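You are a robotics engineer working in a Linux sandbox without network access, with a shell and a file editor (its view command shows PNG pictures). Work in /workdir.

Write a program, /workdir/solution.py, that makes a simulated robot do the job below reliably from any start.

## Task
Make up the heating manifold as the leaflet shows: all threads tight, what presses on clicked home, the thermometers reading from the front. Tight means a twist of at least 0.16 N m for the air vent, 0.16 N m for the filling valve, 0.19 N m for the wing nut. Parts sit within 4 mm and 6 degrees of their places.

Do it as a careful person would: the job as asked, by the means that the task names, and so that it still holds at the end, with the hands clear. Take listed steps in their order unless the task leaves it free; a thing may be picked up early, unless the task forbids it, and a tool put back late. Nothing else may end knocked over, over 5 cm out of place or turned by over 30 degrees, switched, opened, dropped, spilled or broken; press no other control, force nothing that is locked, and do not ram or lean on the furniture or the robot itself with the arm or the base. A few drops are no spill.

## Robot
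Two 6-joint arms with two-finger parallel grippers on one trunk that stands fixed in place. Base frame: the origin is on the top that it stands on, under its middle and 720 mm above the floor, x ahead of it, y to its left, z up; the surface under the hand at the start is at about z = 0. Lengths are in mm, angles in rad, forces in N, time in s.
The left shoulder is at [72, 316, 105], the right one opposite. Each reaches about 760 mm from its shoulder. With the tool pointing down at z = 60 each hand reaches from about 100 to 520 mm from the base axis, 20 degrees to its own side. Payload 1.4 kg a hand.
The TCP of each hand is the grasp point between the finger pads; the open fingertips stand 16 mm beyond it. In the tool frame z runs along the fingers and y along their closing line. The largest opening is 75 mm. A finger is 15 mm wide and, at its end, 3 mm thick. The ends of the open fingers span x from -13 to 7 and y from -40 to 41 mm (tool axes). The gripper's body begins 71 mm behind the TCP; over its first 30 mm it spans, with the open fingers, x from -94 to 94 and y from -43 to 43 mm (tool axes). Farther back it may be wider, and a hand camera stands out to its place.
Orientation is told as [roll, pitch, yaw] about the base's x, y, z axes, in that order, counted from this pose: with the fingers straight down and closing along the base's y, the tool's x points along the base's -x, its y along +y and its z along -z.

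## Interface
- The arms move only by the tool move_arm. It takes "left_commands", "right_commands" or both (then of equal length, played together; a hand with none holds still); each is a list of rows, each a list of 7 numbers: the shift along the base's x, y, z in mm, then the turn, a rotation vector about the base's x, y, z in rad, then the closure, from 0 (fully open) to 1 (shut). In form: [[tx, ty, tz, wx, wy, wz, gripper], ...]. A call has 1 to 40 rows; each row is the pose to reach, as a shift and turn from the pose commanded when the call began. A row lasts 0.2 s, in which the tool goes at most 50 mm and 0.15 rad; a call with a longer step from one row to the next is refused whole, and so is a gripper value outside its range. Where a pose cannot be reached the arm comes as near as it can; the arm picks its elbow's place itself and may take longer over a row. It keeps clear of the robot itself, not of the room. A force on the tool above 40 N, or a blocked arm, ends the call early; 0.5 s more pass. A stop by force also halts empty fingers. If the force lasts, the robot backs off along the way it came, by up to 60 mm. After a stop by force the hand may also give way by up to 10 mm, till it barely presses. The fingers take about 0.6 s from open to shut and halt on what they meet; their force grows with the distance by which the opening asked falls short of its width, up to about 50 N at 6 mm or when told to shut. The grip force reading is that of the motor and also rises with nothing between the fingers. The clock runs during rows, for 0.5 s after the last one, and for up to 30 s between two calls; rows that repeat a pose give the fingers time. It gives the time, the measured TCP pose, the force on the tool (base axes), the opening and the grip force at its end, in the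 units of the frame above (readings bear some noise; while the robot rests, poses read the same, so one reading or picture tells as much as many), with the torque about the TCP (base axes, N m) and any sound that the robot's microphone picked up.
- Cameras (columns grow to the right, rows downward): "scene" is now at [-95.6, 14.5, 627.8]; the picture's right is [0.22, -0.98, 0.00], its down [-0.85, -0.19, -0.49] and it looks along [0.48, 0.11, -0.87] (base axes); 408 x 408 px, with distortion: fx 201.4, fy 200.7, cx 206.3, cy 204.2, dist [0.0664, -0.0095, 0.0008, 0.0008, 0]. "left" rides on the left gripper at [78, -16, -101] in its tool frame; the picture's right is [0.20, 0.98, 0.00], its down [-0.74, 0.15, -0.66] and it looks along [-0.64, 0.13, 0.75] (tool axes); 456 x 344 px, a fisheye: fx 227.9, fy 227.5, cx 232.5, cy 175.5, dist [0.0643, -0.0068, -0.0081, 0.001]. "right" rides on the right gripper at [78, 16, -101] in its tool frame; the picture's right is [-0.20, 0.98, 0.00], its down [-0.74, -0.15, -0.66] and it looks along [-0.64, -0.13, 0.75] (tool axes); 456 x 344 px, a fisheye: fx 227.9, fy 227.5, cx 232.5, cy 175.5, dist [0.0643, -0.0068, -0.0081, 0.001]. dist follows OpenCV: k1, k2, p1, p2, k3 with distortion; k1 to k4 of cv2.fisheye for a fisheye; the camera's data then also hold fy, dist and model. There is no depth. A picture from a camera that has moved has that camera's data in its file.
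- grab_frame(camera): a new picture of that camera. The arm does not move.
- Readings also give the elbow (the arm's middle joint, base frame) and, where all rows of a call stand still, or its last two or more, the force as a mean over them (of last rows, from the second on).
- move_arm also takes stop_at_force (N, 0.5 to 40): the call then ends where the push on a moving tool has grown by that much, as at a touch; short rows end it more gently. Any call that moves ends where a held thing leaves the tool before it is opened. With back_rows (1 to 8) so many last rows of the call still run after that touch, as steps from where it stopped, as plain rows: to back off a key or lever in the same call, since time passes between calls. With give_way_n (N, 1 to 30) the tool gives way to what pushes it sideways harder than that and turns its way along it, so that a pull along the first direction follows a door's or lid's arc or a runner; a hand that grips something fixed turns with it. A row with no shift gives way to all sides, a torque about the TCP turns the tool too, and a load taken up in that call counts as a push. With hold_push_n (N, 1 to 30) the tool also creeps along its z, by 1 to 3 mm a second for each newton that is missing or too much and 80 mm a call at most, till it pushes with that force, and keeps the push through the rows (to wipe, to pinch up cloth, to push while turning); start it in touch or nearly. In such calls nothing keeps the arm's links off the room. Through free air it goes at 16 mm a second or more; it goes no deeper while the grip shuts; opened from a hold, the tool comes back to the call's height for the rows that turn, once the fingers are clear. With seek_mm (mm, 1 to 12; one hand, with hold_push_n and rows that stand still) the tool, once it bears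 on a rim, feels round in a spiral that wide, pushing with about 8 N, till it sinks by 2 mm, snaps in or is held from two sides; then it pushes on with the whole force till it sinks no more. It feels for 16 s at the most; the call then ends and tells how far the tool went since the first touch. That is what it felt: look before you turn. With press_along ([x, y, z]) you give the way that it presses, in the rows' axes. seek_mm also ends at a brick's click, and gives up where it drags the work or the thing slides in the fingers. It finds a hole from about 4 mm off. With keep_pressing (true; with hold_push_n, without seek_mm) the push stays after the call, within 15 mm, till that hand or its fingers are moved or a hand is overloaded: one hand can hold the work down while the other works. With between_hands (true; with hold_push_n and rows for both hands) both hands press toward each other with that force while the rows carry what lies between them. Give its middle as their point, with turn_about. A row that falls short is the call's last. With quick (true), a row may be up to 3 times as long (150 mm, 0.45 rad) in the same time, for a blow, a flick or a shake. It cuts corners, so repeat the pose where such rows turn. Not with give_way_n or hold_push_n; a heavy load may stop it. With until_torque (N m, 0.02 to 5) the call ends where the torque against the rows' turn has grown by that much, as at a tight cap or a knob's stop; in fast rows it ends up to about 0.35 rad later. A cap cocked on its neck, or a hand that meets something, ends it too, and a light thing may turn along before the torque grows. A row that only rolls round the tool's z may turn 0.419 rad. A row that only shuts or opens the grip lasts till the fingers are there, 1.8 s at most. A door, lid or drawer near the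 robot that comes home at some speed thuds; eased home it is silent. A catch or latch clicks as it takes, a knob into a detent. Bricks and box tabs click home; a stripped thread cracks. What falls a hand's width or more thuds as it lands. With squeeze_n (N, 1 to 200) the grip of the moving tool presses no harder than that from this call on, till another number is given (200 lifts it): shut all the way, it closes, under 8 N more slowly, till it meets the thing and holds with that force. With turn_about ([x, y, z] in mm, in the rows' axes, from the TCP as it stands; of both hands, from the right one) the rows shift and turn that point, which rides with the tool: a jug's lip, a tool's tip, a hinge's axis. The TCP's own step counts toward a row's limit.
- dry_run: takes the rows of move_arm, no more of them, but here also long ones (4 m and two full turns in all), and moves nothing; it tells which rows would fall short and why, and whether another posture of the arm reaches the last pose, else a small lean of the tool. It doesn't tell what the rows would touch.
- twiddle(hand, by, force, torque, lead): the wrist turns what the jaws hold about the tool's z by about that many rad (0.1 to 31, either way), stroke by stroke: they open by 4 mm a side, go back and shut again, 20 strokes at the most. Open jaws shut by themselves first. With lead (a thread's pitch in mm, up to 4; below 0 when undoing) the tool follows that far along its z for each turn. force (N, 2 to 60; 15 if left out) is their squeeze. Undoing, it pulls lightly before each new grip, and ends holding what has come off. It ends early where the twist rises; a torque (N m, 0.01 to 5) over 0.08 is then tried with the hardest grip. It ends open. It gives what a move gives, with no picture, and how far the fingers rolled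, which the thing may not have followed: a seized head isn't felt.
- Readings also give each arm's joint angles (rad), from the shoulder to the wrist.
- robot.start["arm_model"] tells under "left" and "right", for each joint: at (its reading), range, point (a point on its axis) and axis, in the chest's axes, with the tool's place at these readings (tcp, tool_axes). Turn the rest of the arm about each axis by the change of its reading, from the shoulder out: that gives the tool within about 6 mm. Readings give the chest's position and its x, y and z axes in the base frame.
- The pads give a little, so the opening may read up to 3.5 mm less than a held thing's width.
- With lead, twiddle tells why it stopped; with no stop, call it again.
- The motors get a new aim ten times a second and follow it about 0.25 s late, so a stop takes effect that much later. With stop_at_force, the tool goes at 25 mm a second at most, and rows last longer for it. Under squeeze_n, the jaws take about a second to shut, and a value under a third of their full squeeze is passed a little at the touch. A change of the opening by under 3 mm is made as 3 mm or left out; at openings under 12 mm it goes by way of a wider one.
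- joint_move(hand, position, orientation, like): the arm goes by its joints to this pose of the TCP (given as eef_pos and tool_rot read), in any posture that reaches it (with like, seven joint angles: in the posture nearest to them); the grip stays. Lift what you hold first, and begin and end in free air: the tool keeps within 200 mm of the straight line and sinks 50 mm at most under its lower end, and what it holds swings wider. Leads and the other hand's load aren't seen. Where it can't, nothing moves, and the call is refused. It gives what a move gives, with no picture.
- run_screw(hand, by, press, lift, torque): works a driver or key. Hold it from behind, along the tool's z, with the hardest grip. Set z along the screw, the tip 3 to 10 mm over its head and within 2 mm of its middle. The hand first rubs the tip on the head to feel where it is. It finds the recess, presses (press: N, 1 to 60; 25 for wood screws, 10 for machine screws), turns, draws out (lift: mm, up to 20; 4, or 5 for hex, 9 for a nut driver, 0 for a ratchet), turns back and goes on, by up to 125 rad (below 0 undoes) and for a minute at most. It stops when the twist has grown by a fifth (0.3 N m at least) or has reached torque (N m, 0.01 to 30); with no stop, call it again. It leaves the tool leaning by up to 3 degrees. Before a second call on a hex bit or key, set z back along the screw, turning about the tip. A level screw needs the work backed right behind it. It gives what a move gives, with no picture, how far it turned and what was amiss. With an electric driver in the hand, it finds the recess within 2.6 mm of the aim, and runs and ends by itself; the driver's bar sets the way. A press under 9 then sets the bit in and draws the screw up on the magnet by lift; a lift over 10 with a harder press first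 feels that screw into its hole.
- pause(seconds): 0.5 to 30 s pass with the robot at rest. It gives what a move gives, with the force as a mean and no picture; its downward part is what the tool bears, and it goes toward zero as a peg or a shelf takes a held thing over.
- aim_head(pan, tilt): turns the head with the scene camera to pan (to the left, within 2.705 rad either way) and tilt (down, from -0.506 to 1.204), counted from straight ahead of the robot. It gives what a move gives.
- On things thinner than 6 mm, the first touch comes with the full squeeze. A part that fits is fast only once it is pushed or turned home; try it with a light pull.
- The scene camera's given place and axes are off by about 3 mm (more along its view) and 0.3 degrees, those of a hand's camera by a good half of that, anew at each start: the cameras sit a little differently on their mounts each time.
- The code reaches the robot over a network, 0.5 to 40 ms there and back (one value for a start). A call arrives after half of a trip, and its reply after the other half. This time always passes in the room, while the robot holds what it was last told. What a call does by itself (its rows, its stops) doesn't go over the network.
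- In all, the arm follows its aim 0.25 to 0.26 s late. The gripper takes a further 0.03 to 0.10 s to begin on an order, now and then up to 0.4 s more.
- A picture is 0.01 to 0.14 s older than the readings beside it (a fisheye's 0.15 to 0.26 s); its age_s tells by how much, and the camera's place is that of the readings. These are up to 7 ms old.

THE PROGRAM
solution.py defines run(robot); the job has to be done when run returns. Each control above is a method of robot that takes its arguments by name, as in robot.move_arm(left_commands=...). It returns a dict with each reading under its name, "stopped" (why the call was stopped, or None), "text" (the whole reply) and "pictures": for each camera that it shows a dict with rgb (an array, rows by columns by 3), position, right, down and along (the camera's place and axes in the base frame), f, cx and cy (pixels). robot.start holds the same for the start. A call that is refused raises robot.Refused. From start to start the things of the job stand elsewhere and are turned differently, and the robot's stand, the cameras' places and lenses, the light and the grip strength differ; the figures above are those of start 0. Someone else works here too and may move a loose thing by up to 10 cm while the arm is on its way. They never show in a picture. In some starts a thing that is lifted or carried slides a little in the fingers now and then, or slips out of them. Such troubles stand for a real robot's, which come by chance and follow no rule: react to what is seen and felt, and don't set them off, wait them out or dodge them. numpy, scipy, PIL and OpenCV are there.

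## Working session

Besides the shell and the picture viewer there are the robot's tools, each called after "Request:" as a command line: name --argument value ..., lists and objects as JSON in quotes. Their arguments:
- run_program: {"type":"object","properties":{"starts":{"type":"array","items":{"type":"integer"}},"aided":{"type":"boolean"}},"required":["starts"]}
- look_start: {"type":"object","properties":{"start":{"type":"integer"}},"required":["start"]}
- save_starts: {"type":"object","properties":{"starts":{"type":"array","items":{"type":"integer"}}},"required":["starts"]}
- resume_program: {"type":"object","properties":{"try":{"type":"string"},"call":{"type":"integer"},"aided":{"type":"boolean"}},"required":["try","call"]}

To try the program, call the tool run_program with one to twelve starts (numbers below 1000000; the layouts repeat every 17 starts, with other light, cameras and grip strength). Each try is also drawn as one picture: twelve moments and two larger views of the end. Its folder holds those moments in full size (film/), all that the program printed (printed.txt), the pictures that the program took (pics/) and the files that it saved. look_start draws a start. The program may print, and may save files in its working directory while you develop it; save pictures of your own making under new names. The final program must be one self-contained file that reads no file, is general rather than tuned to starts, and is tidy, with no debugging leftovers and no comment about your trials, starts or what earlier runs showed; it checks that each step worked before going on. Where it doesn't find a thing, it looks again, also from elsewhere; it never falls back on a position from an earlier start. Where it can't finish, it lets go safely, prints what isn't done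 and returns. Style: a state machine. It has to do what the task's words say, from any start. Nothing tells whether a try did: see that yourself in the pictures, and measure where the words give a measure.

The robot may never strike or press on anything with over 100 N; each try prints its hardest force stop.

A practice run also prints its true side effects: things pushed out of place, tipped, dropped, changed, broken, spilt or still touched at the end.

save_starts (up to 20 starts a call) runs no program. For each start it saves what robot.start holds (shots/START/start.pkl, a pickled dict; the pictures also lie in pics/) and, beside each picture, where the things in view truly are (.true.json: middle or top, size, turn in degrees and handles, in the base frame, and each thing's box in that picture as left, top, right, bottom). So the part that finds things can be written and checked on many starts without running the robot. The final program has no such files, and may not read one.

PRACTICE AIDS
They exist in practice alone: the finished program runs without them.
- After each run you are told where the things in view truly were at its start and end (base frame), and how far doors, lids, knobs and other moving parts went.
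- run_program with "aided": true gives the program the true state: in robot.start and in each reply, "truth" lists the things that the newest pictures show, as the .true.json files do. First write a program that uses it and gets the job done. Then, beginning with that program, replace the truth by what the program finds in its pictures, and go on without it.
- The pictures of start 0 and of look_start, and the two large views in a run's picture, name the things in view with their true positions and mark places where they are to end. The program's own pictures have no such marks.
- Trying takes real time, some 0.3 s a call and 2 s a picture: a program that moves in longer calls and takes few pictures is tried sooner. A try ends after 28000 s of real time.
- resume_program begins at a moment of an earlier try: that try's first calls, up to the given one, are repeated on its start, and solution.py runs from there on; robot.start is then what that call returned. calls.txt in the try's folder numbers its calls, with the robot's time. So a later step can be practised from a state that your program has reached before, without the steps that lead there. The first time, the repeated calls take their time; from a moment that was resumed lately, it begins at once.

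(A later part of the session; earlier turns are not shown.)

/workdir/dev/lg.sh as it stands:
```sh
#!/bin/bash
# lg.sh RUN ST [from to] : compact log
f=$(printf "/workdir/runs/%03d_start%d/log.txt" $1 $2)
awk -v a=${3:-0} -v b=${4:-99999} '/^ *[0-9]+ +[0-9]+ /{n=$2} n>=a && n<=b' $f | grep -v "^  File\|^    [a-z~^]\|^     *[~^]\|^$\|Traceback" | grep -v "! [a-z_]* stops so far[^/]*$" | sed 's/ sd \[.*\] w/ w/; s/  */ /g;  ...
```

View /workdir/runs/017_start0/film.png

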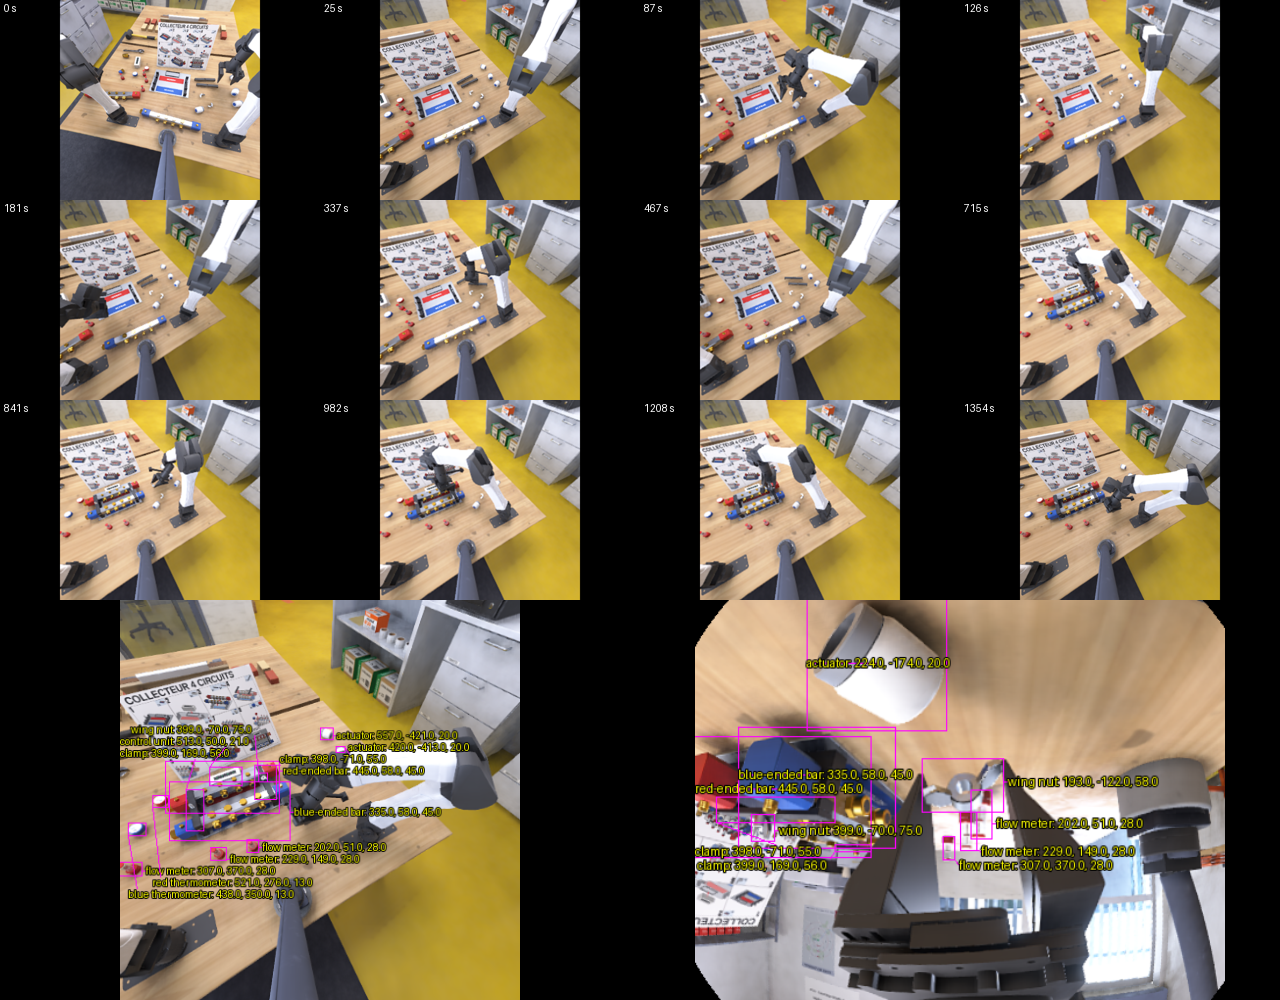

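```bash
cd /workdir && W=260 dev/lg.sh 17 0 494 870 | grep -v "manifold sup\|STATE recover\|STATE set_down" | cut -c1-230
```

```text
 798 494 seated clamp sup .672 n 55.4 off [-1.9 -0.5 3.1|.008 .042 -.009]
 798 494 DONE left clamp
 798 494 STATE choose
 798 494 checkpoint 494
 798 494 PLAN right wing nut [349 -190 9.27] merit .873 right cost 8.11 final False tilt .785
 798 494 STATE pick
 823 500 remeasure wing nut q .927 first .927 hidden True n 53.2 moved [1.7 -0.2 -0.1|.006 -.015 .088]
 823 500 remeasure wing nut q .476 first .476 hidden False n 94.6 moved [-0.1 3.4 0.7|.023 -.032 .038]
 826 502 remeasure wing nut q .474 first .474 hidden False n 108 moved [-0.2 -0.8 0.3|-.003 .005 .044]
 833 506 grip wing nut above 1.5 off [0.9 -0.5 1.0|-.037 .025 .009] width 42.4 of 44 loose False
 835 508 hold wing nut sup .942 first .942 n 106 moved [0.3 -0.3 -0.8|-.019 .010 .023] w 42.4
 842 512 hold wing nut sup 1 first 1 n 112 moved [-0.9 -0.1 0.5|.012 -.010 -.012] w 42.4
 849 516 set down wing nut miss [1.5 -1.4 -0.0|.008 -.007 -.020] above 1.72 F 3.18 lean .131
 852 519 remeasure wing nut q .731 first .731 hidden False n 58.2 moved [-2.1 -0.2 0.4|-.009 .033 -.022]
 852 519 remeasure wing nut q .998 first .998 hidden False n 84 moved [-1.1 -0.8 0.4|-.001 -.001 -.003]
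 852 519 STATE clear
 852 519 STATE choose
 852 519 PLAN right wing nut [376 -224 11.6] merit .998 right cost .138 final True tilt 0.13
 852 519 STATE pick
 855 523 remeasure wing nut q .744 first .744 hidden False n 76.6 moved [2.2 -0.3 0.8|-.015 .058 -.012]
 855 523 remeasure wing nut q 0.6 first 0.6 hidden False n 84.2 moved [2.2 -0.8 0.4|.001 -.024 -.020]
 858 525 remeasure wing nut q .491 first .491 hidden False n 105 moved [0.8 -0.6 0.2|-.000 -.027 .039]
 863 528 grip wing nut above -.182 off [0.5 -0.2 -0.1|-.029 -.004 -.001] width 42.5 of 44 loose False
 865 530 hold wing nut sup .998 first .998 n 121 moved [.179 -.093 -.084 -.007 .015 0.04] w 42.5
 865 530 STATE offer
 874 535 hold wing nut sup .969 first .969 n 117 moved [.021 -.027 -.055 .005 .004 -.029] w 42.5
 874 535 SEEN [2.0 0.9 42.6|.070 -.082 .026] view 2.01
 877 537 hold wing nut sup .863 first .863 n 103 moved [.004 .039 -.153 .002 -.002 -.005] w 42.5
 877 537 SEEN [2.0 1.6 26.6|.031 -.042 .100] view 2.15
 882 539 steered [-0.2 0.1 -0.0|-.020 .025 -.047] from [-1.7 -1.1 -0.0|-.013 .021 -.100]
 890 543 lowered [0.0 1.1 7.9|.008 -.013 .053] F 4.97
 890 544 hold wing nut sup 1 first 1 n 121 moved [0.2 0.3 0.3|-.006 -.011 .027] w 42.5
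 890 544 SEEN [0.4 -0.1 8.6|.014 -.002 .023] view 2.16
 890 544 STATE fasten
 894 547 stroke 0.6 of 0.6 lag/M 6/5 14/6 21/2 w 42.5 
 895 549 hold wing nut sup .978 first .978 n 118 moved [-0.0 -0.0 -0.2|-.001 -.013 .004] w 42.5
 895 549 SEEN [0.4 -0.2 8.1|.011 .004 -.563] view 1.58
 895 549 turned 0.6 above 8.1 tight False
 906 555 regrip back -0.04 tilt 0.13 [1.3 1.2 -0.9|-.017 .007 .020] w 42.5
 916 560 stroke 3.2 of 3.2 lag/M 14/5 14/5 19/4 10/5 19/3 w 42.5 
 917 562 hold wing nut sup .913 first .913 n 113 moved [0.1 -1.1 -0.4|.003 -.031 -.013] w 42.5
 917 562 SEEN [0.6 0.8 7.1|-.025 .019 2.546] view -1.53
 917 562 turned 3.8 above 7.06 tight False
 933 570 regrip back 3.13 tilt 0.13 [1.2 -1.2 -1.4|-.003 .020 .007] w 42.5
 943 575 stroke 3.2 of 3.2 lag/M 14/6 10/3 12/10 13/3 7/6 w 42.5 
 944 577 hold wing nut sup .919 first .919 n 106 moved [1.2 -0.6 0.1|.009 .020 .046] w 42.5
 944 577 SEEN [0.3 -0.4 5.2|.008 .010 -.695] view -1.59
 944 577 turned 7 above 5.15 tight False
 960 585 regrip back 3.09 tilt 0.13 [0.4 -1.8 -3.8|-.017 .025 -.006] w 42.5
 969 590 stroke 3 of 3 lag/M 16/3 18/2 19/3 15/7 16/1 w 42.5 
 970 592 hold wing nut sup 1 first 1 n 115 moved [-0.2 -0.2 -1.1|-.000 -.002 .007] w 42.5
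 970 592 SEEN [0.3 -0.8 4.1|.006 -.011 2.586] view -1.5
 970 592 turned 10 above 4.1 tight False
 988 600 regrip back 3.14 tilt 0.13 [1.5 -1.0 -1.1|-.002 .019 .008] w 42.5
1006 616 stroke 3.2 of 3.2 lag/M 17/9 16/3 15/6 15/4 15/6 15/3 15/8 12/5 13/2 11/5 10/7 10/2 9/3 12/3 10/6 8/4 w 42.5 
1007 618 hold wing nut sup .931 first .931 n 104 moved [1.5 -0.8 -0.6|.007 .031 .021] w 42.5
1007 618 SEEN [0.7 -1.3 3.0|.009 .009 -.627] view -1.54
1007 618 turned 13.2 above 3 tight False
1022 626 regrip back 3.11 tilt 0.13 [0.7 -1.4 -1.4|-.004 .022 .010] w 42.6
1040 642 stroke 3.1 of 3.1 lag/M 14/3 15/4 17/7 17/6 15/3 15/7 13/0 15/4 18/2 16/4 13/3 13/4 18/2 13/5 14/4 18/5 w 42.6 
1042 644 hold wing nut sup .924 first .924 n 106 moved [-0.8 -0.2 -0.9|-.005 -.023 -.045] w 42.6
1042 644 SEEN [0.3 -0.5 3.3|-.016 .008 2.610] view -1.51
1042 644 turned 16.3 above 3.33 tight False
1057 652 regrip back 3.18 tilt 0.13 [0.7 -0.8 -2.0|-.005 .022 -.010] w 42.5
1075 668 stroke 3.2 of 3.2 lag/M 14/3 15/1 16/6 13/9 13/3 9/3 11/11 13/4 13/5 7/4 15/5 10/7 9/5 10/3 14/5 16/1 w 42.5 
1076 670 hold wing nut sup .964 first .964 n 112 moved [1.7 -0.3 0.1|.001 -.021 -.009] w 42.5
1076 670 SEEN [0.3 -0.6 2.5|-.030 -.006 -.575] view -1.54
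1076 670 turned 19.5 above 2.52 tight False
1093 678 regrip back 3.16 tilt 0.13 [1.0 -1.8 0.8|-.010 .012 -.007] w 42.5
1112 694 stroke 3.2 of 3.2 lag/M 15/3 16/10 15/4 11/3 18/3 15/5 14/5 13/4 12/6 17/0 16/5 15/5 14/4 14/4 12/4 14/2 w 42.5 
1113 696 hold wing nut sup .961 first .961 n 109 moved [0.2 -0.3 -0.4|.004 -.026 .023] w 42.5
1113 696 SEEN [0.3 -0.8 1.7|-.008 .022 2.490] view -1.59
1113 696 turned 22.7 above 1.67 tight False
1127 703 regrip back 3.13 tilt 0.13 [0.4 -0.4 0.3|.001 .016 -.007] w 42.5
1145 719 stroke 3.1 of 3.1 lag/M 19/5 12/3 12/1 15/4 12/4 12/6 15/6 11/6 11/8 9/7 14/4 10/4 17/4 14/5 11/1 11/5 w 42.5 
1146 721 hold wing nut sup .978 first .978 n 109 moved [0.7 -0.2 0.3|-.002 -.027 -.022] w 42.5
1146 721 SEEN [0.2 -1.1 0.6|-.033 -.017 -.583] view -1.56
1146 721 turned 25.8 above .553 tight False
1160 728 regrip back 3.17 tilt 0.13 [1.2 -1.3 1.5|-.003 .015 -.012] w 42.5
1179 744 stroke 3.1 of 3.1 lag/M 14/5 13/4 14/3 15/5 13/8 8/4 11/7 13/-1 9/5 14/7 6/3 14/6 10/4 14/6 9/6 4/3 w 42.5 
1180 746 hold wing nut sup .901 first .901 n 88.2 moved [1.4 -0.3 0.2|.007 .022 .034] w 42.5
1180 746 SEEN [0.9 -1.2 -0.3|.010 -.030 2.566] view -1.5
1180 746 turned 28.9 above -.337 tight False
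1195 754 regrip back 3.12 tilt 0.13 [1.2 -2.1 1.3|-.013 .012 .008] w 42.5
1214 770 stroke 3.2 of 3.2 lag/M 18/2 15/7 13/7 13/8 14/3 17/5 10/7 15/2 11/8 14/3 12/3 9/5 8/5 15/7 10/4 12/1 w 42.5 
1215 772 hold wing nut sup .924 first .924 n 83.6 moved [1.0 -0.0 0.4|.004 -.001 .036] w 42.5
1215 772 SEEN [0.9 -1.6 -1.7|-.011 -.010 -.661] view -1.57
1215 772 turned 32.1 above -1.66 tight False
1229 779 regrip back 3.10 tilt 0.13 [0.9 -1.4 0.4|-.007 .017 -.012] w 42.5
1247 795 stroke 3.1 of 3.1 lag/M 14/6 19/7 15/5 17/8 12/6 11/3 16/5 12/5 13/5 12/5 12/3 11/1 15/8 10/3 10/2 9/3 w 42.5 
1248 797 hold wing nut sup .941 first .941 n 87.3 moved [-0.4 -0.1 -0.4|-.001 .003 -.011] w 42.5
1248 797 SEEN [0.8 -1.6 -1.9|.009 -.010 2.535] view -1.58
1248 797 turned 35.2 above -1.91 tight False
1267 807 regrip back 3.16 tilt 0.13 [1.0 -1.2 -2.0|-.009 .022 -.009] w 42.5
1287 825 stroke 3.1 of 3.1 lag/M 12/8 19/4 18/5 15/2 12/5 9/2 10/4 14/6 13/5 12/5 13/8 21/10 31/26 45/33 55/49 54/51 58/51 61/52 w 42.4 
1288 827 hold wing nut sup .883 first .883 n 75.4 moved [0.3 -0.2 0.1|-.002 -.001 -.026] w 42.4
1288 827 SEEN [1.6 -2.7 -3.8|-.021 -.009 -.481] view -1.45
1288 827 turned 38.3 above -3.84 tight True
1293 829 STATE check
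1293 830 seated wing nut sup .786 n 86 off [-0.1 1.3 1.1|-.028 .004 -.453]
1293 830 DONE right wing nut
1293 830 STATE choose
1293 830 checkpoint 830
1293 830 PLAN left wing nut [280 -248 9.44] merit .927 right cost 12.2 final False tilt .131
1293 830 STATE pick
1307 834 remeasure actuator q .968 first .968 hidden False n 108 moved [-1.5 0.3 0.3|-.009 -.005 -.015]
1307 834 remeasure wing nut q .897 first .897 hidden False n 105 moved [-0.6 -0.4 0.0|-.004 -.020 .018]
1310 836 remeasure wing nut q .788 first .788 hidden False n 111 moved [-0.1 0.3 0.3|-.003 -.023 .010]
1315 839 grip wing nut above .446 off [-0.0 -0.3 0.4|-.004 -.010 -.002] width 42.5 of 44 loose False
1317 841 hold wing nut sup 1 first 1 n 114 moved [0.1 -0.2 0.2|.019 -.024 -.000] w 42.5
1321 843 ! move_arm heard: thud / stopped in row 15 (right hand): the held thing left the tool; the commanded pose is now the measured one
1321 843 TROUBLE the right arm was stopped (stopped in row 15 (right hand): the held thing left the tool; the commanded pose is now the measured one)
1325 846 STATE clear
1325 846 STATE choose
1325 846 NO PLAN left wing nut []
1325 846 STATE search
1330 850 STATE choose
1330 850 PLAN left wing nut [189 -120 9.04] merit .997 right cost 8.87 final False tilt .393
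1330 850 STATE pick
1339 854 remeasure actuator q .902 first .902 hidden False n 133 moved [-1.0 2.5 0.4|-.001 -.001 .018]
1339 854 remeasure wing nut q .661 first .661 hidden False n 95.4 moved [-2.1 0.2 0.4|.042 -.222 .062]
1343 856 remeasure wing nut q .841 first .841 hidden False n 124 moved [2.1 -1.9 2.5|.054 -.269 -.087]
1349 859 grip wing nut above 1.12 off [1.3 0.6 0.6|-.001 .009 .015] width 41.2 of 44 loose False
1351 861 hold wing nut sup .898 first .898 n 109 moved [0.0 -0.4 -0.7|.215 -.014 -.094] w 41
1351 861 TROUBLE there is no room to set the wing nut down
1351 861 TROUBLE there is no room to set the wing nut down
1351 861 TROUBLE there is no room to set the wing nut down
1351 861 TROUBLE there is no room to set the wing nut down
1351 861 TROUBLE there is no room to set the wing nut down
1351 861 TROUBLE there is no room to set the wing nut down
1351 861 TROUBLE there is no room to set the wing nut down
1351 861 TROUBLE there is no room to set the wing nut down
1351 861 STATE finish
1354 863 END ['left wing nut'] setbacks 9
```

```bash
cd /workdir && cat src/j_hands.py src/h_plan.py
```

```text
# ------------------------------------------------------------------------------------- handling parts

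PAD = np.array([0.0, 0.0, 8.0])
GRASP_SLACK, REST_SLACK = np.array([1.8, 1.8, 2, 0.06, 0.06, 0.05]), np.array([4, 4, 2, 0.03, 0.03, 0.1])
WIDE_SPANS, NARROW_SPANS = (14, 9, 6, 4, 2.5, 2), (6, 4, 2.5, 2)


def dial_upright(part, picture, T):
    """The pose T of a part; that of a thermometer is turned to suit its dial, if the picture shows that clearly."""
    if not part.kind.dial:
        return T
    turned, clarity = dial_heading(picture, T)
    log('   dial', clarity, 'turn', difference(turned, T)[5])
    part.dial_read |= clarity > 0.45
    return turned if clarity > 0.45 else T


class Handling(Bench):
    """Taking parts up and setting them down, guided by the hand's camera."""

    def remeasure(self, part, picture, spans, reaches=()):
        """Fits a part anew where it is thought to lie, or else within one of these reaches of that.

        Says whether it is there, or may be, being hidden.
        """
        kind, bodies = part.kind, self.room.bodies(part)
        others = picture.hand + in_camera(picture, bodies)

        def quality(found):
            return found.fit.support * colour_share(picture, kind, found.fit.pose, others)[0] * (found.fit.count > 14)

        best = first = max((Sweep(picture, None).measure(kind, part.pose @ turn, others, spans) for turn in kind.mix_ups), key=quality)
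        hidden = colour_share(picture, kind, inverse(picture.pose) @ part.pose, others)[1] < 0.45
        for reach, enough in zip(reaches, (0.3, 0.3) if len(kind.rests) == 1 else (0.7, 0.3)):
            if quality(best) < enough and not hidden:
                rivals = Sweep(picture, bodies).parts(kind, lambda p: np.linalg.norm((p - part.middle)[:, :2], axis=1) < reach,
                                                      bodies, 3, self.room.floor(part.middle), 2 + reach / 50)
                best = max([best] + rivals, key=lambda f: quality(f) * math.sqrt(f.fit.count) * (1.15 if f is first else 1))
        log('   remeasure', kind.name, 'q', quality(best), 'first', quality(first), 'hidden', hidden, 'n', best.fit.count, 'moved', difference(best.pose, part.pose))
        if quality(best) < 0.3:
            return hidden
        part.pose, part.picture, part.merit = dial_upright(part, picture, best.pose), None, max(part.merit, quality(best))
        if not kind.round and part.rest is not kind.rests[0]:
            level = part.settled(part.middle + EZ)
            part.pose = shift(*(part.middle - apply(level, kind.middle))) @ level
        return True

    def locate(self, part, picture):
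        """Measures a part and its loose neighbours in a picture from close by; says whether it may be there."""
        for other in self.room.loose():
            if other is not part and length(other.middle - part.middle) < 110:
                self.remeasure(other, picture, (9, 6, 4, 2.5, 2))
        return self.remeasure(part, picture, WIDE_SPANS, (35, 140) if part.place is None else ())

    def forget(self, part, near):
        """Gives up a part that is not where it was thought to be; it is to be sought near this point."""
        self.room.parts.remove(part)
        self.trail = near
        if part.place is not None:
            part.place.part, part.place = None, None

    def take_hold(self, move):
        """Closes the fingers on the move's part."""
        arm, part, kind = move.arm, move.part, move.part.kind
        grasps, width = kind.grasps[kind.family == kind.family[move.number]], kind.widths[move.number]
        planned = part.pose @ kind.grasps[move.number]

        def nearest_grasp():
            grip = min(grasps, key=lambda G: length((part.pose @ G - planned)[:3, :3]))
            if kind.round or part.rest is kind.rests[0]:
                return grip
            tips = apply(part.pose @ grip, hand_balls(arm.hand, round(width))[:, :3])[:, 2].min() - self.room.floor(part.middle)
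            return grip @ shift(z=np.clip(tips - 0.8, 0, 3))

        self.hover(arm, planned, HOVER, move.opening)
        if not self.locate(part, arm.look()) and not self.room.doubted(part):
            self.room.phantoms.append(part)
            self.forget(part, part.middle)
            raise Trouble(f'the {kind.name} is not where it was')
        goal = part.pose @ nearest_grasp()
        if length(difference(goal, planned) / np.repeat([16, 0.3], 3)) > 1:
            raise Trouble(f'the {kind.name} lies otherwise than thought')
        arm.approach(goal, PAD, GRASP_SLACK, 7)
        self.remeasure(part, arm.look(), NARROW_SPANS)
        grip = nearest_grasp()
        goal = part.pose @ grip
        miss = arm.steer(goal, PAD, GRASP_SLACK)
        above = arm.lower(apply(goal, PAD)[2], PAD)
        off = difference(inverse(arm.tool()) @ goal, np.eye(4))
        arm.grip(0)
        log('  grip', kind.name, 'above', above, 'off', off, 'width', arm.width, 'of', width, 'loose', kind.loose[move.number])
        arm.firm = not kind.loose[move.number]
        if not (width - 6 if arm.firm else 4) < arm.width < width + 4:
            part.failures.append((arm.hand, goal))
            empty = arm.width < 4
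            arm.grip(move.opening)
            arm.rise(HOVER)
            if empty and part.merit < 0.35 or len(part.failures) > 3:
                self.room.phantoms.append(part)
                self.forget(part, part.middle)
            raise Trouble(f'the fingers did not close on the {kind.name} as they should')
        part.picture, part.views = None, []
        arm.load, arm.held = part, shift(off[0], 0, off[2]) @ spin(EY, off[4]) @ inverse(grip)

    def measure_hold(self, arm, picture):
        """Measures how a firmly held load sits in the fingers, allowing that it has slid."""
        if arm.width < 3:
            raise Trouble(f'the {arm.load.kind.name} has slipped out of the fingers')
        if not arm.firm:
            return
        kind, to_camera = arm.load.kind, inverse(arm.mount)
        others = picture.hand + in_camera(picture, self.room.bodies())

        def fitted(T, give, spans):
            lever = apply(to_camera, PAD) - T[:3, 3]
            prior = information([give, 0.5, give, 0.012, give / 35, 0.012], to_camera[:3, :3], lever)
            twist = np.r_[0, 0, 0, T[:3, 2]] * 0.1 * (kind.joint == 'screw' and not kind.round)
            return fit_edges(picture, kind.shape, T, np.linalg.inv(np.linalg.inv(prior) + np.outer(twist, twist)), others, spans=spans)

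        fit = first = fitted(to_camera @ arm.held, 1.5, (10, 7, 4, 2.5, 2))
        if fit.support < 0.65:
            slides = [shift(x, 0, z) @ shift(*PAD) @ spin(EY, turn) @ shift(*-PAD)
                      for turn in (0, -0.3, 0.3) for x in (0, -8, 8) for z in (-6, 0, 7, 14)]
            fits = sorted((fitted(to_camera @ slide @ arm.held, 6, (14, 9, 5)) for slide in slides), key=lambda f: -f.count)
            fits = [fit] + [fitted(f.pose, 3, (7, 4, 2.5, 2)) for f in fits[:6]]
            fit = max(fits, key=lambda f: f.support ** 2 * f.count * (1.5 if f is first else 1))
        log('   hold', kind.name, 'sup', fit.support, 'first', first.support, 'n', fit.count, 'moved', difference(arm.mount @ fit.pose, arm.held), 'w', arm.width)
        if fit.support > (0.45 if fit is first else 0.6):
            arm.held = arm.mount @ inverse(picture.pose) @ dial_upright(arm.load, picture, picture.pose @ fit.pose)

    def carry(self, arm, targets, final, height):
        """Takes the load to this height over the best of the targets, and gives the number of that."""
        for _ in range(4):
            k, _ = self.planner.placing(arm, arm.load, targets, inverse(arm.held), arm.width, final, 60)
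            if k is None:
                break
            try:
                self.hover(arm, targets[k] @ inverse(arm.held), height)
                return k
            except NoWay:
                continue
        raise NoWay(f'there is no room to set the {arm.load.kind.name} down')

    @staticmethod
    def let_go(arm, T):
        """Opens the fingers on a part that rests at T, and leaves it."""
        arm.load.pose, arm.load = T, None
        arm.grip(arm.width + 16)
        arm.rise(HOVER)

    def lay_down(self, arm, stops):
        """Sets the load down on the bench in one of these poses, or near one."""
        part, random = arm.load, self.planner.random
        stops = np.array([shift(z=-apply(T, part.shape.corners)[:, 2].min()) @ T for T in stops])
        try:
            k = self.carry(arm, stops, False, 30)
        except NoWay:
            steps = random.uniform(-1, 1, (60, 6)) * (12, 12, 0, 0, 0, 0.15)
            stops = np.array([nudged(stops[random.integers(len(stops))], step) for step in steps])
            k = self.carry(arm, stops, False, 30)
        self.measure_hold(arm, arm.look())
        goal, point = stops[k] @ inverse(arm.held), apply(arm.held, part.kind.middle)
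        arm.approach(goal, point, REST_SLACK, 8)
        miss = arm.steer(goal, point, REST_SLACK)
        above = arm.lower(apply(stops[k], part.kind.middle)[2] - 2, point)
        log('  set down', part.kind.name, 'miss', miss, 'above', above, 'F', arm.push, 'lean', angle_between(stops[k][:3, 2], EZ))
        part.pose, part.failures = arm.tool() @ arm.held, []
        self.let_go(arm, part.settled(part.middle + EZ))
        self.locate(part, arm.look())


# ------------------------------------------------------------------------------------------- planning

HOVER = 45.0
REGRASP_COST = 4.0
BENCH_HALF = 530.0


class Move:
    """One pick and place: the arm, the part, the number of the grasp and the opening before it.

    stops are the poses in which the part may be set down on the bench; they are None if it goes to its place.
    """

    def __init__(self, arm, part, number, opening, stops, cost):
        self.arm, self.part, self.number, self.opening, self.stops, self.cost = arm, part, number, opening, stops, cost


def load_points(arm):
    return None if arm.load is None else apply(arm.held, arm.load.kind.hull)


def column(arm, T, heights):
    """The postures with the tool at these heights above T."""
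    return arm.near_joints(np.array([shift(z=h) @ T for h in heights]))


def posture_cost(arm, T):
    """How awkward it is to work with the tool at T; infinite where the arm can't."""
    q = arm.joints(T)
    room = leeway(q)
    return np.where(room > 0.04, 1.5 * ramp(-room, -0.2, -0.04) ** 2 + ramp(-q[..., 2], -0.85, -0.4) ** 2
                    + 2 * (1 + T[..., 2, 2]), np.inf)


def bench_cost(kind, T, numbers=slice(None)):
    """For grasps of a part that rests at T: how near the hand comes to the bench, and how lopsided it holds."""
    tools, widths, loose = T @ kind.grasps[numbers], kind.widths[numbers], kind.loose[numbers]
    cost = np.full(len(tools), np.inf)
    suited = np.where(loose, abs(T[2, 2] - kind.rests[-1][2, 2]) < 0.5, np.abs(tools[:, 2, 1]) < (0.55 if kind.round else 0.2))
    index = np.nonzero(suited & (tools[:, 2, 2] < -0.4))[0]
    for width in np.unique(widths[index]):
        some = index[widths[index] == width]
        balls = hand_balls('right', round(min(width + 16, OPEN)))
        height = apply(tools[some], balls[:, :3])[..., 2] - balls[:, 3]
        tips, body = height[:, balls[:, 2] > -12].min(1), height[:, balls[:, 2] <= -12].min(1)
        cost[some] = np.where((tips > 0.5) & (body > 2.5), 2 * ramp(-body, -14, -2.5) ** 2 + ramp(-tips, -3, 0), np.inf)
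    return cost + 8 * tools[:, 2, 1] ** 2 + 4.0 * loose


def view_cost(T):
    """How poorly the camera tells where a part lies between the fingers, when it looks along the bench."""
    return 2 * ramp(-T[..., 2, :3] @ unit(CAMERA * (1, 0, 1)), -0.55, -0.2) ** 2


def mount_cost(arm, kind, T):
    """Beyond posture_cost: pressing and turning go best with the wrist above the work, and turning with it wound back."""
    cost = posture_cost(arm, T) + 1.5 * ramp(-arm.joints(T)[..., 2], -0.95, -0.5) ** 2
    if kind.joint != 'lay':
        wrist = TOOL * T[..., :2, 2] + (kind.joint == 'press') * TOOL_OFFSET * T[..., :2, 0]
        cost = cost + (np.linalg.norm(wrist, axis=-1) / 55) ** 4
    if kind.joint == 'screw':
        cost = cost + 0.4 * (SIDE[arm.hand] * arm.joints(T)[..., 5] - LOWEST[5])
    return cost


class Planner:
    """Chooses grasps, places to set a part down on the way, and paths."""

    def __init__(self, room):
        self.room, self.barred = room, []
        self.random = np.random.default_rng(1)
        self.views = self.random.uniform([-1.5, -0.6, 0.6, 0.0, 0.8, -1.9], [1.7, 1.1, 2.3, 1.45, 2.34, 1.9], (24000, 6))

    def route(self, arm, goal, opening, beyond=()):
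        """A clear path to the posture goal, or None. The robot's guard has to let it pass, and the postures beyond it."""
        start, load = arm.q, load_points(arm)
        ends = self.room.clearance(arm, np.array([start, goal]), opening, load=load)
        if ends[1] < 0 or leeway(goal) < 0.02:
            return None
        swing = np.array([550, 550, 450, 300, 250, 130]) + (0 if load is None else np.abs(load).max())

        def clear(a, b, ample):
            q = np.linspace(a, b, int(np.abs(b - a) @ swing / 22) + 3)
            gaps, most, slope = (ends, 16.0, 0.04) if ample else (np.minimum(ends, 5), 8.0, 0.015)
            need = np.min([np.full(len(q), most)] + [gap - 2 + slope * np.abs(q - end) @ swing
                                                     for gap, end in zip(gaps, (start, goal))], 0)
            return all((self.room.clearance(arm, q[k::4], opening, load=load) > need[k::4]).all() for k in (2, 0, 1, 3))

        def lifted(q, height):
            return column(arm, arm.tool(q), [height])[0]

        def trials():
            yield []
            for height in (40, 80, 130, 190):
                up = [lifted(q, max(15.0, height + 70 - arm.tool(q)[2, 3])) for q in (start, goal)]
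                yield from ([up[1]], [up[0]], up)
            for _ in range(40):
                up = [lifted(q, self.random.uniform(20, 160)) for q in (start, goal)]
                via = (up[0] + up[1]) / 2 + self.random.normal(0, 1, 6) * (0.35, 0.2, 0.3, 0.3, 0.3, 0.5)
                yield [up[0], via, up[1]]

        refusals = 0
        for ample in (True, False):
            for vias in trials():
                path = [start, *(np.clip(q, LOWEST + 0.05, HIGHEST - 0.05) for q in vias), goal]
                if all(clear(a, b, ample) for a, b in zip(path, path[1:])):
                    if arm.would_pass(path[1:] + list(beyond)):
                        return path[1:]
                    refusals += 1
                    if refusals > 4:
                        return None
        return None

    def room_cost(self, arm, T, opening, part, width, present):
        """How tight it is for the hand to come down to T, close to this width on the part and go up again.

        It is infinite where the hand would touch anything; present says whether the part is in the open fingers' way.
        """
        q = arm.raised(arm.joints(T), (0, 15, 30, HOVER))
        if any(other is arm and np.abs(posture - q[0]).max() < 0.2 for other, posture in self.barred):
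            return np.inf
        gap = self.room.clearance(arm, q, opening, None if present else part, tips=6.0).min()
        if gap < 1 or leeway(q).min() < 0.02 or self.room.clearance(arm, q[:2], width, part, tips=6.0).min() < 0.5:
            return np.inf
        return 3 * ramp(-gap, -7, -1) ** 2

    def best_tool(self, arm, tools, cost, part, width, spares, present=False, most=10):
        """Of these tool poses, each with a cost so far, the one that is best with the room it finds.

        Gives its whole cost, its number and the best opening; that is width and one of the spares, the first if it can.
        """
        best = np.inf, None, None
        for k in np.argsort(cost)[:most]:
            for rank, opening in enumerate(np.minimum(width + np.array(spares), OPEN)):
                if cost[k] + 0.4 * rank < best[0]:
                    total = cost[k] + 0.4 * rank + self.room_cost(arm, tools[k], opening, part, width, present)
                    best = (total, k, opening) if total < best[0] else best
        return best

    def placing(self, arm, part, targets, grip, width, final, most=24):
        """Of the poses in which the part may be set down with this grasp, the number of the best and its cost."""
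        tools = targets @ grip
        cost = mount_cost(arm, part.kind, tools) if final else posture_cost(arm, tools) + 8 * tools[:, 2, 1] ** 2
        cost, k, _ = self.best_tool(arm, tools, cost, part, width, [12], most=most)
        return k, cost

    def stations(self, part, rests):
        """Free places on the bench for the part in each of these ways to rest, with a cost for each."""
        kind, room = part.kind, self.room
        spots = np.array([(x, y, 0.0) for x in range(130, 531, 25) for y in range(-550, 551, 25)])
        reach = np.min([np.linalg.norm(spots[:, :2] - arm_base(hand)[:2], axis=1) for hand in SIDE], 0)
        gap = np.minimum(room.gap(spots + 20 * EZ, part, 110.0, bench=False), room.from_bars(spots) - 25)
        gap -= kind.size[:2].min() / 2
        keep = (reach > 190) & (reach < 440) & (gap > 22) & room.on_bench(spots)
        spots = spots[keep][np.argsort(-gap[keep])]
        chosen = []
        for spot in spots:
            if all(length(spot - other) > 45 for other in chosen):
                chosen.append(spot)
        poses, costs = [], []
        for rest in rests:
            yaws = [0] if kind.alike and rest is kind.rests[0] else np.arange(12) * pi / 6
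            T = np.array([shift(*spot) @ spin(EZ, yaw) @ rest for spot in chosen for yaw in yaws]).reshape(-1, 4, 4)
            hull = apply(T, kind.hull[:24])
            gap = room.gap(hull.reshape(-1, 3), part, 50.0, bench=False).reshape(hull.shape[:2])
            for foot in [arm_base(hand) for hand in SIDE] + [0 * EX]:
                gap = np.minimum(gap, np.linalg.norm(hull[..., :2] - foot[:2], axis=2) - 105)
            inside = np.minimum(BENCH_HALF - np.abs(hull[..., 1] - room.plate.pose[1, 3]), hull[..., 0] - 20)
            gap = np.min([gap, inside, room.from_bars(hull) - 30], 0).min(1)
            T, gap = T[gap > 14], gap[gap > 14]
            poses.append(T)
            costs.append(1.5 * ramp(-gap, -50, -14) ** 2 + np.linalg.norm(T[:, :2, 3] - part.pose[:2, 3], axis=1) / 600
                         + 3.0 * (not kind.round and rest is not kind.rests[0]))
        return poses, np.concatenate(costs)

    def visit_costs(self, kind, poses, families=slice(None)):
        """For each arm, pose (all resting alike) and family of grasps: the cost of working there, were nothing in the way."""
        costs = np.full((len(self.room.arms), len(poses), kind.family.max() + 1), np.inf)
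        base = bench_cost(kind, poses[0])
        usable = np.nonzero((base < np.inf) & np.isin(kind.family, np.arange(costs.shape[2])[families]))[0]
        for a, arm in enumerate(self.room.arms):
            cost = posture_cost(arm, poses[:, None] @ kind.grasps[usable]) + base[usable]
            for k, family in enumerate(kind.family[usable]):
                costs[a, :, family] = np.minimum(costs[a, :, family], cost[:, k])
        return costs

    @staticmethod
    def cheapest_way(kind, poses, visits, tolls, mounts, least):
        """The cost and the steps (arm, place, family) from place 0 to the goal (place -1), with least to two stops.

        A part may be stood up leaning a little, that is with the tool placed as for a steeper family.
        """
        steeper = [np.arange(len(kind.steeper))]
        for _ in kind.leaning_costs[1:]:
            steeper.append(kind.steeper[steeper[-1]])
        steeper, lying = np.array(steeper), poses[:, 2, 2] < 0.7
        extra = np.where(np.outer(lying, kind.leaning_costs), np.inf, kind.leaning_costs)
        leaning = visits[..., steeper] + extra[..., None]
        drops, onward, values = leaning.min(2), [mounts], []
        for _ in range(2):
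            values.append((visits + onward[-1][:, None]).min((0, 2)) + tolls)
            onward.append((drops + values[-1][:, None]).min(1))
        totals = [(visits[:, 0] + cost).min() if stops >= least else np.inf for stops, cost in enumerate(onward)]
        steps, place = [], 0
        for stops in range(int(np.argmin(totals)), -1, -1):
            a, family = np.unravel_index(np.argmin(visits[:, place] + onward[stops]), mounts.shape)
            steps.append((a, place, family))
            place = int(np.argmin(drops[a, :, family] + values[stops - 1])) if stops else -1
            steps.append((a, place, steeper[np.argmin(leaning[a, place, :, family]) if stops else 0, family]))
        return min(totals), steps

    def plan(self, part, goal, least=0):
        """The next move on the part's cheapest way to its goal with at least so many stops, or None.

        The way is first sought as if nothing stood about; then the room at each of its steps is checked.
        """
        kind, arms = part.kind, self.room.arms
        goals, poses, tolls, loose = goal @ kind.turns, part.pose[None], np.array([np.inf]), kind.loose[kind.first]
        mounts = np.full((len(arms), len(loose)), np.inf)
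        mounts[:, ~loose] = [mount_cost(arm, kind, goals[:, None] @ kind.grasps[kind.first[~loose]]).min(0) for arm in arms]
        visits, checked, widened = self.visit_costs(kind, poses), {}, False
        for _ in range(500):
            total, steps = self.cheapest_way(kind, poses, visits, tolls, mounts, least)
            if total > REGRASP_COST + 2 and not widened:
                stations, costs = self.stations(part, kind.rests[:1] + kind.rests[1:][-1:])
                start = np.where(loose, visits[:, 0].min(0), 0)
                useful = start <= min(np.sort(start[loose])[:60].max(initial=0), 99)
                visits = np.concatenate([visits] + [self.visit_costs(kind, T, useful) for T in stations if len(T)], 1)
                poses, tolls, widened = np.concatenate([poses] + stations), np.r_[tolls, costs + REGRASP_COST], True
                continue
            if total == np.inf:
                break
            unchecked = [step for step in steps if step not in checked]
            if not unchecked:
                (a, _, _), (_, place, family) = steps[:2]
                number, opening = checked[steps[0]]
                tools = poses[place] @ kind.grasps[kind.family == family]
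                return Move(arms[a], part, number, opening, None if place < 0 else tools @ inverse(kind.grasps[number]), total)
            a, place, family = step = unchecked[0]
            members, width = np.nonzero(kind.family == family)[0], kind.widths[kind.first[family]]
            if place < 0:
                checked[step], mounts[a, family] = self.placing(arms[a], part, goals, kind.grasps[members[0]], width, True)
                continue
            tools = poses[place] @ kind.grasps[members]
            cost = posture_cost(arms[a], tools) + bench_cost(kind, poses[place], members) + view_cost(tools) * (place == 0)
            for hand, tool in part.failures * (place == 0):
                alike = np.linalg.norm(tools[:, :3, :3] - tool[:3, :3], axis=(1, 2)) < 0.5
                cost = cost + 3.0 * alike * (hand == arms[a].hand)
            visits[a, place, family], k, opening = self.best_tool(arms[a], tools, cost, part, width, [22, 14], place == 0)
            checked[step] = None if k is None else (members[k], opening)
        return None

    def viewpoints(self, arm, picture, points):
        """Postures in free air, and for each how well its camera would see each of the points (0 to 1)."""
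        T = arm.tool(self.views)
        camera = T @ arm.mount
        keep = (T[:, 2, 3] > 135) & (T[:, 2, 2] < -0.55) & (camera[:, 2, 3] > 190) & (camera[:, 2, 3] < 330)
        q, camera = self.views[keep], camera[keep]
        sweep = Sweep(picture, [])
        sweep.open = cv2.erode(sweep.open.astype(np.uint8), np.ones((11, 11), np.uint8), borderValue=0) > 0
        p = apply(inverse(camera), points).astype(np.float32)
        distance = np.linalg.norm(p, axis=2)
        steep = (camera[:, 2, 3, None] - points[:, 2]) / distance
        return q, sweep.shows(picture.pixels(p)) * ramp(-distance, -440, -310) * ramp(steep, 0.45, 0.65)
```

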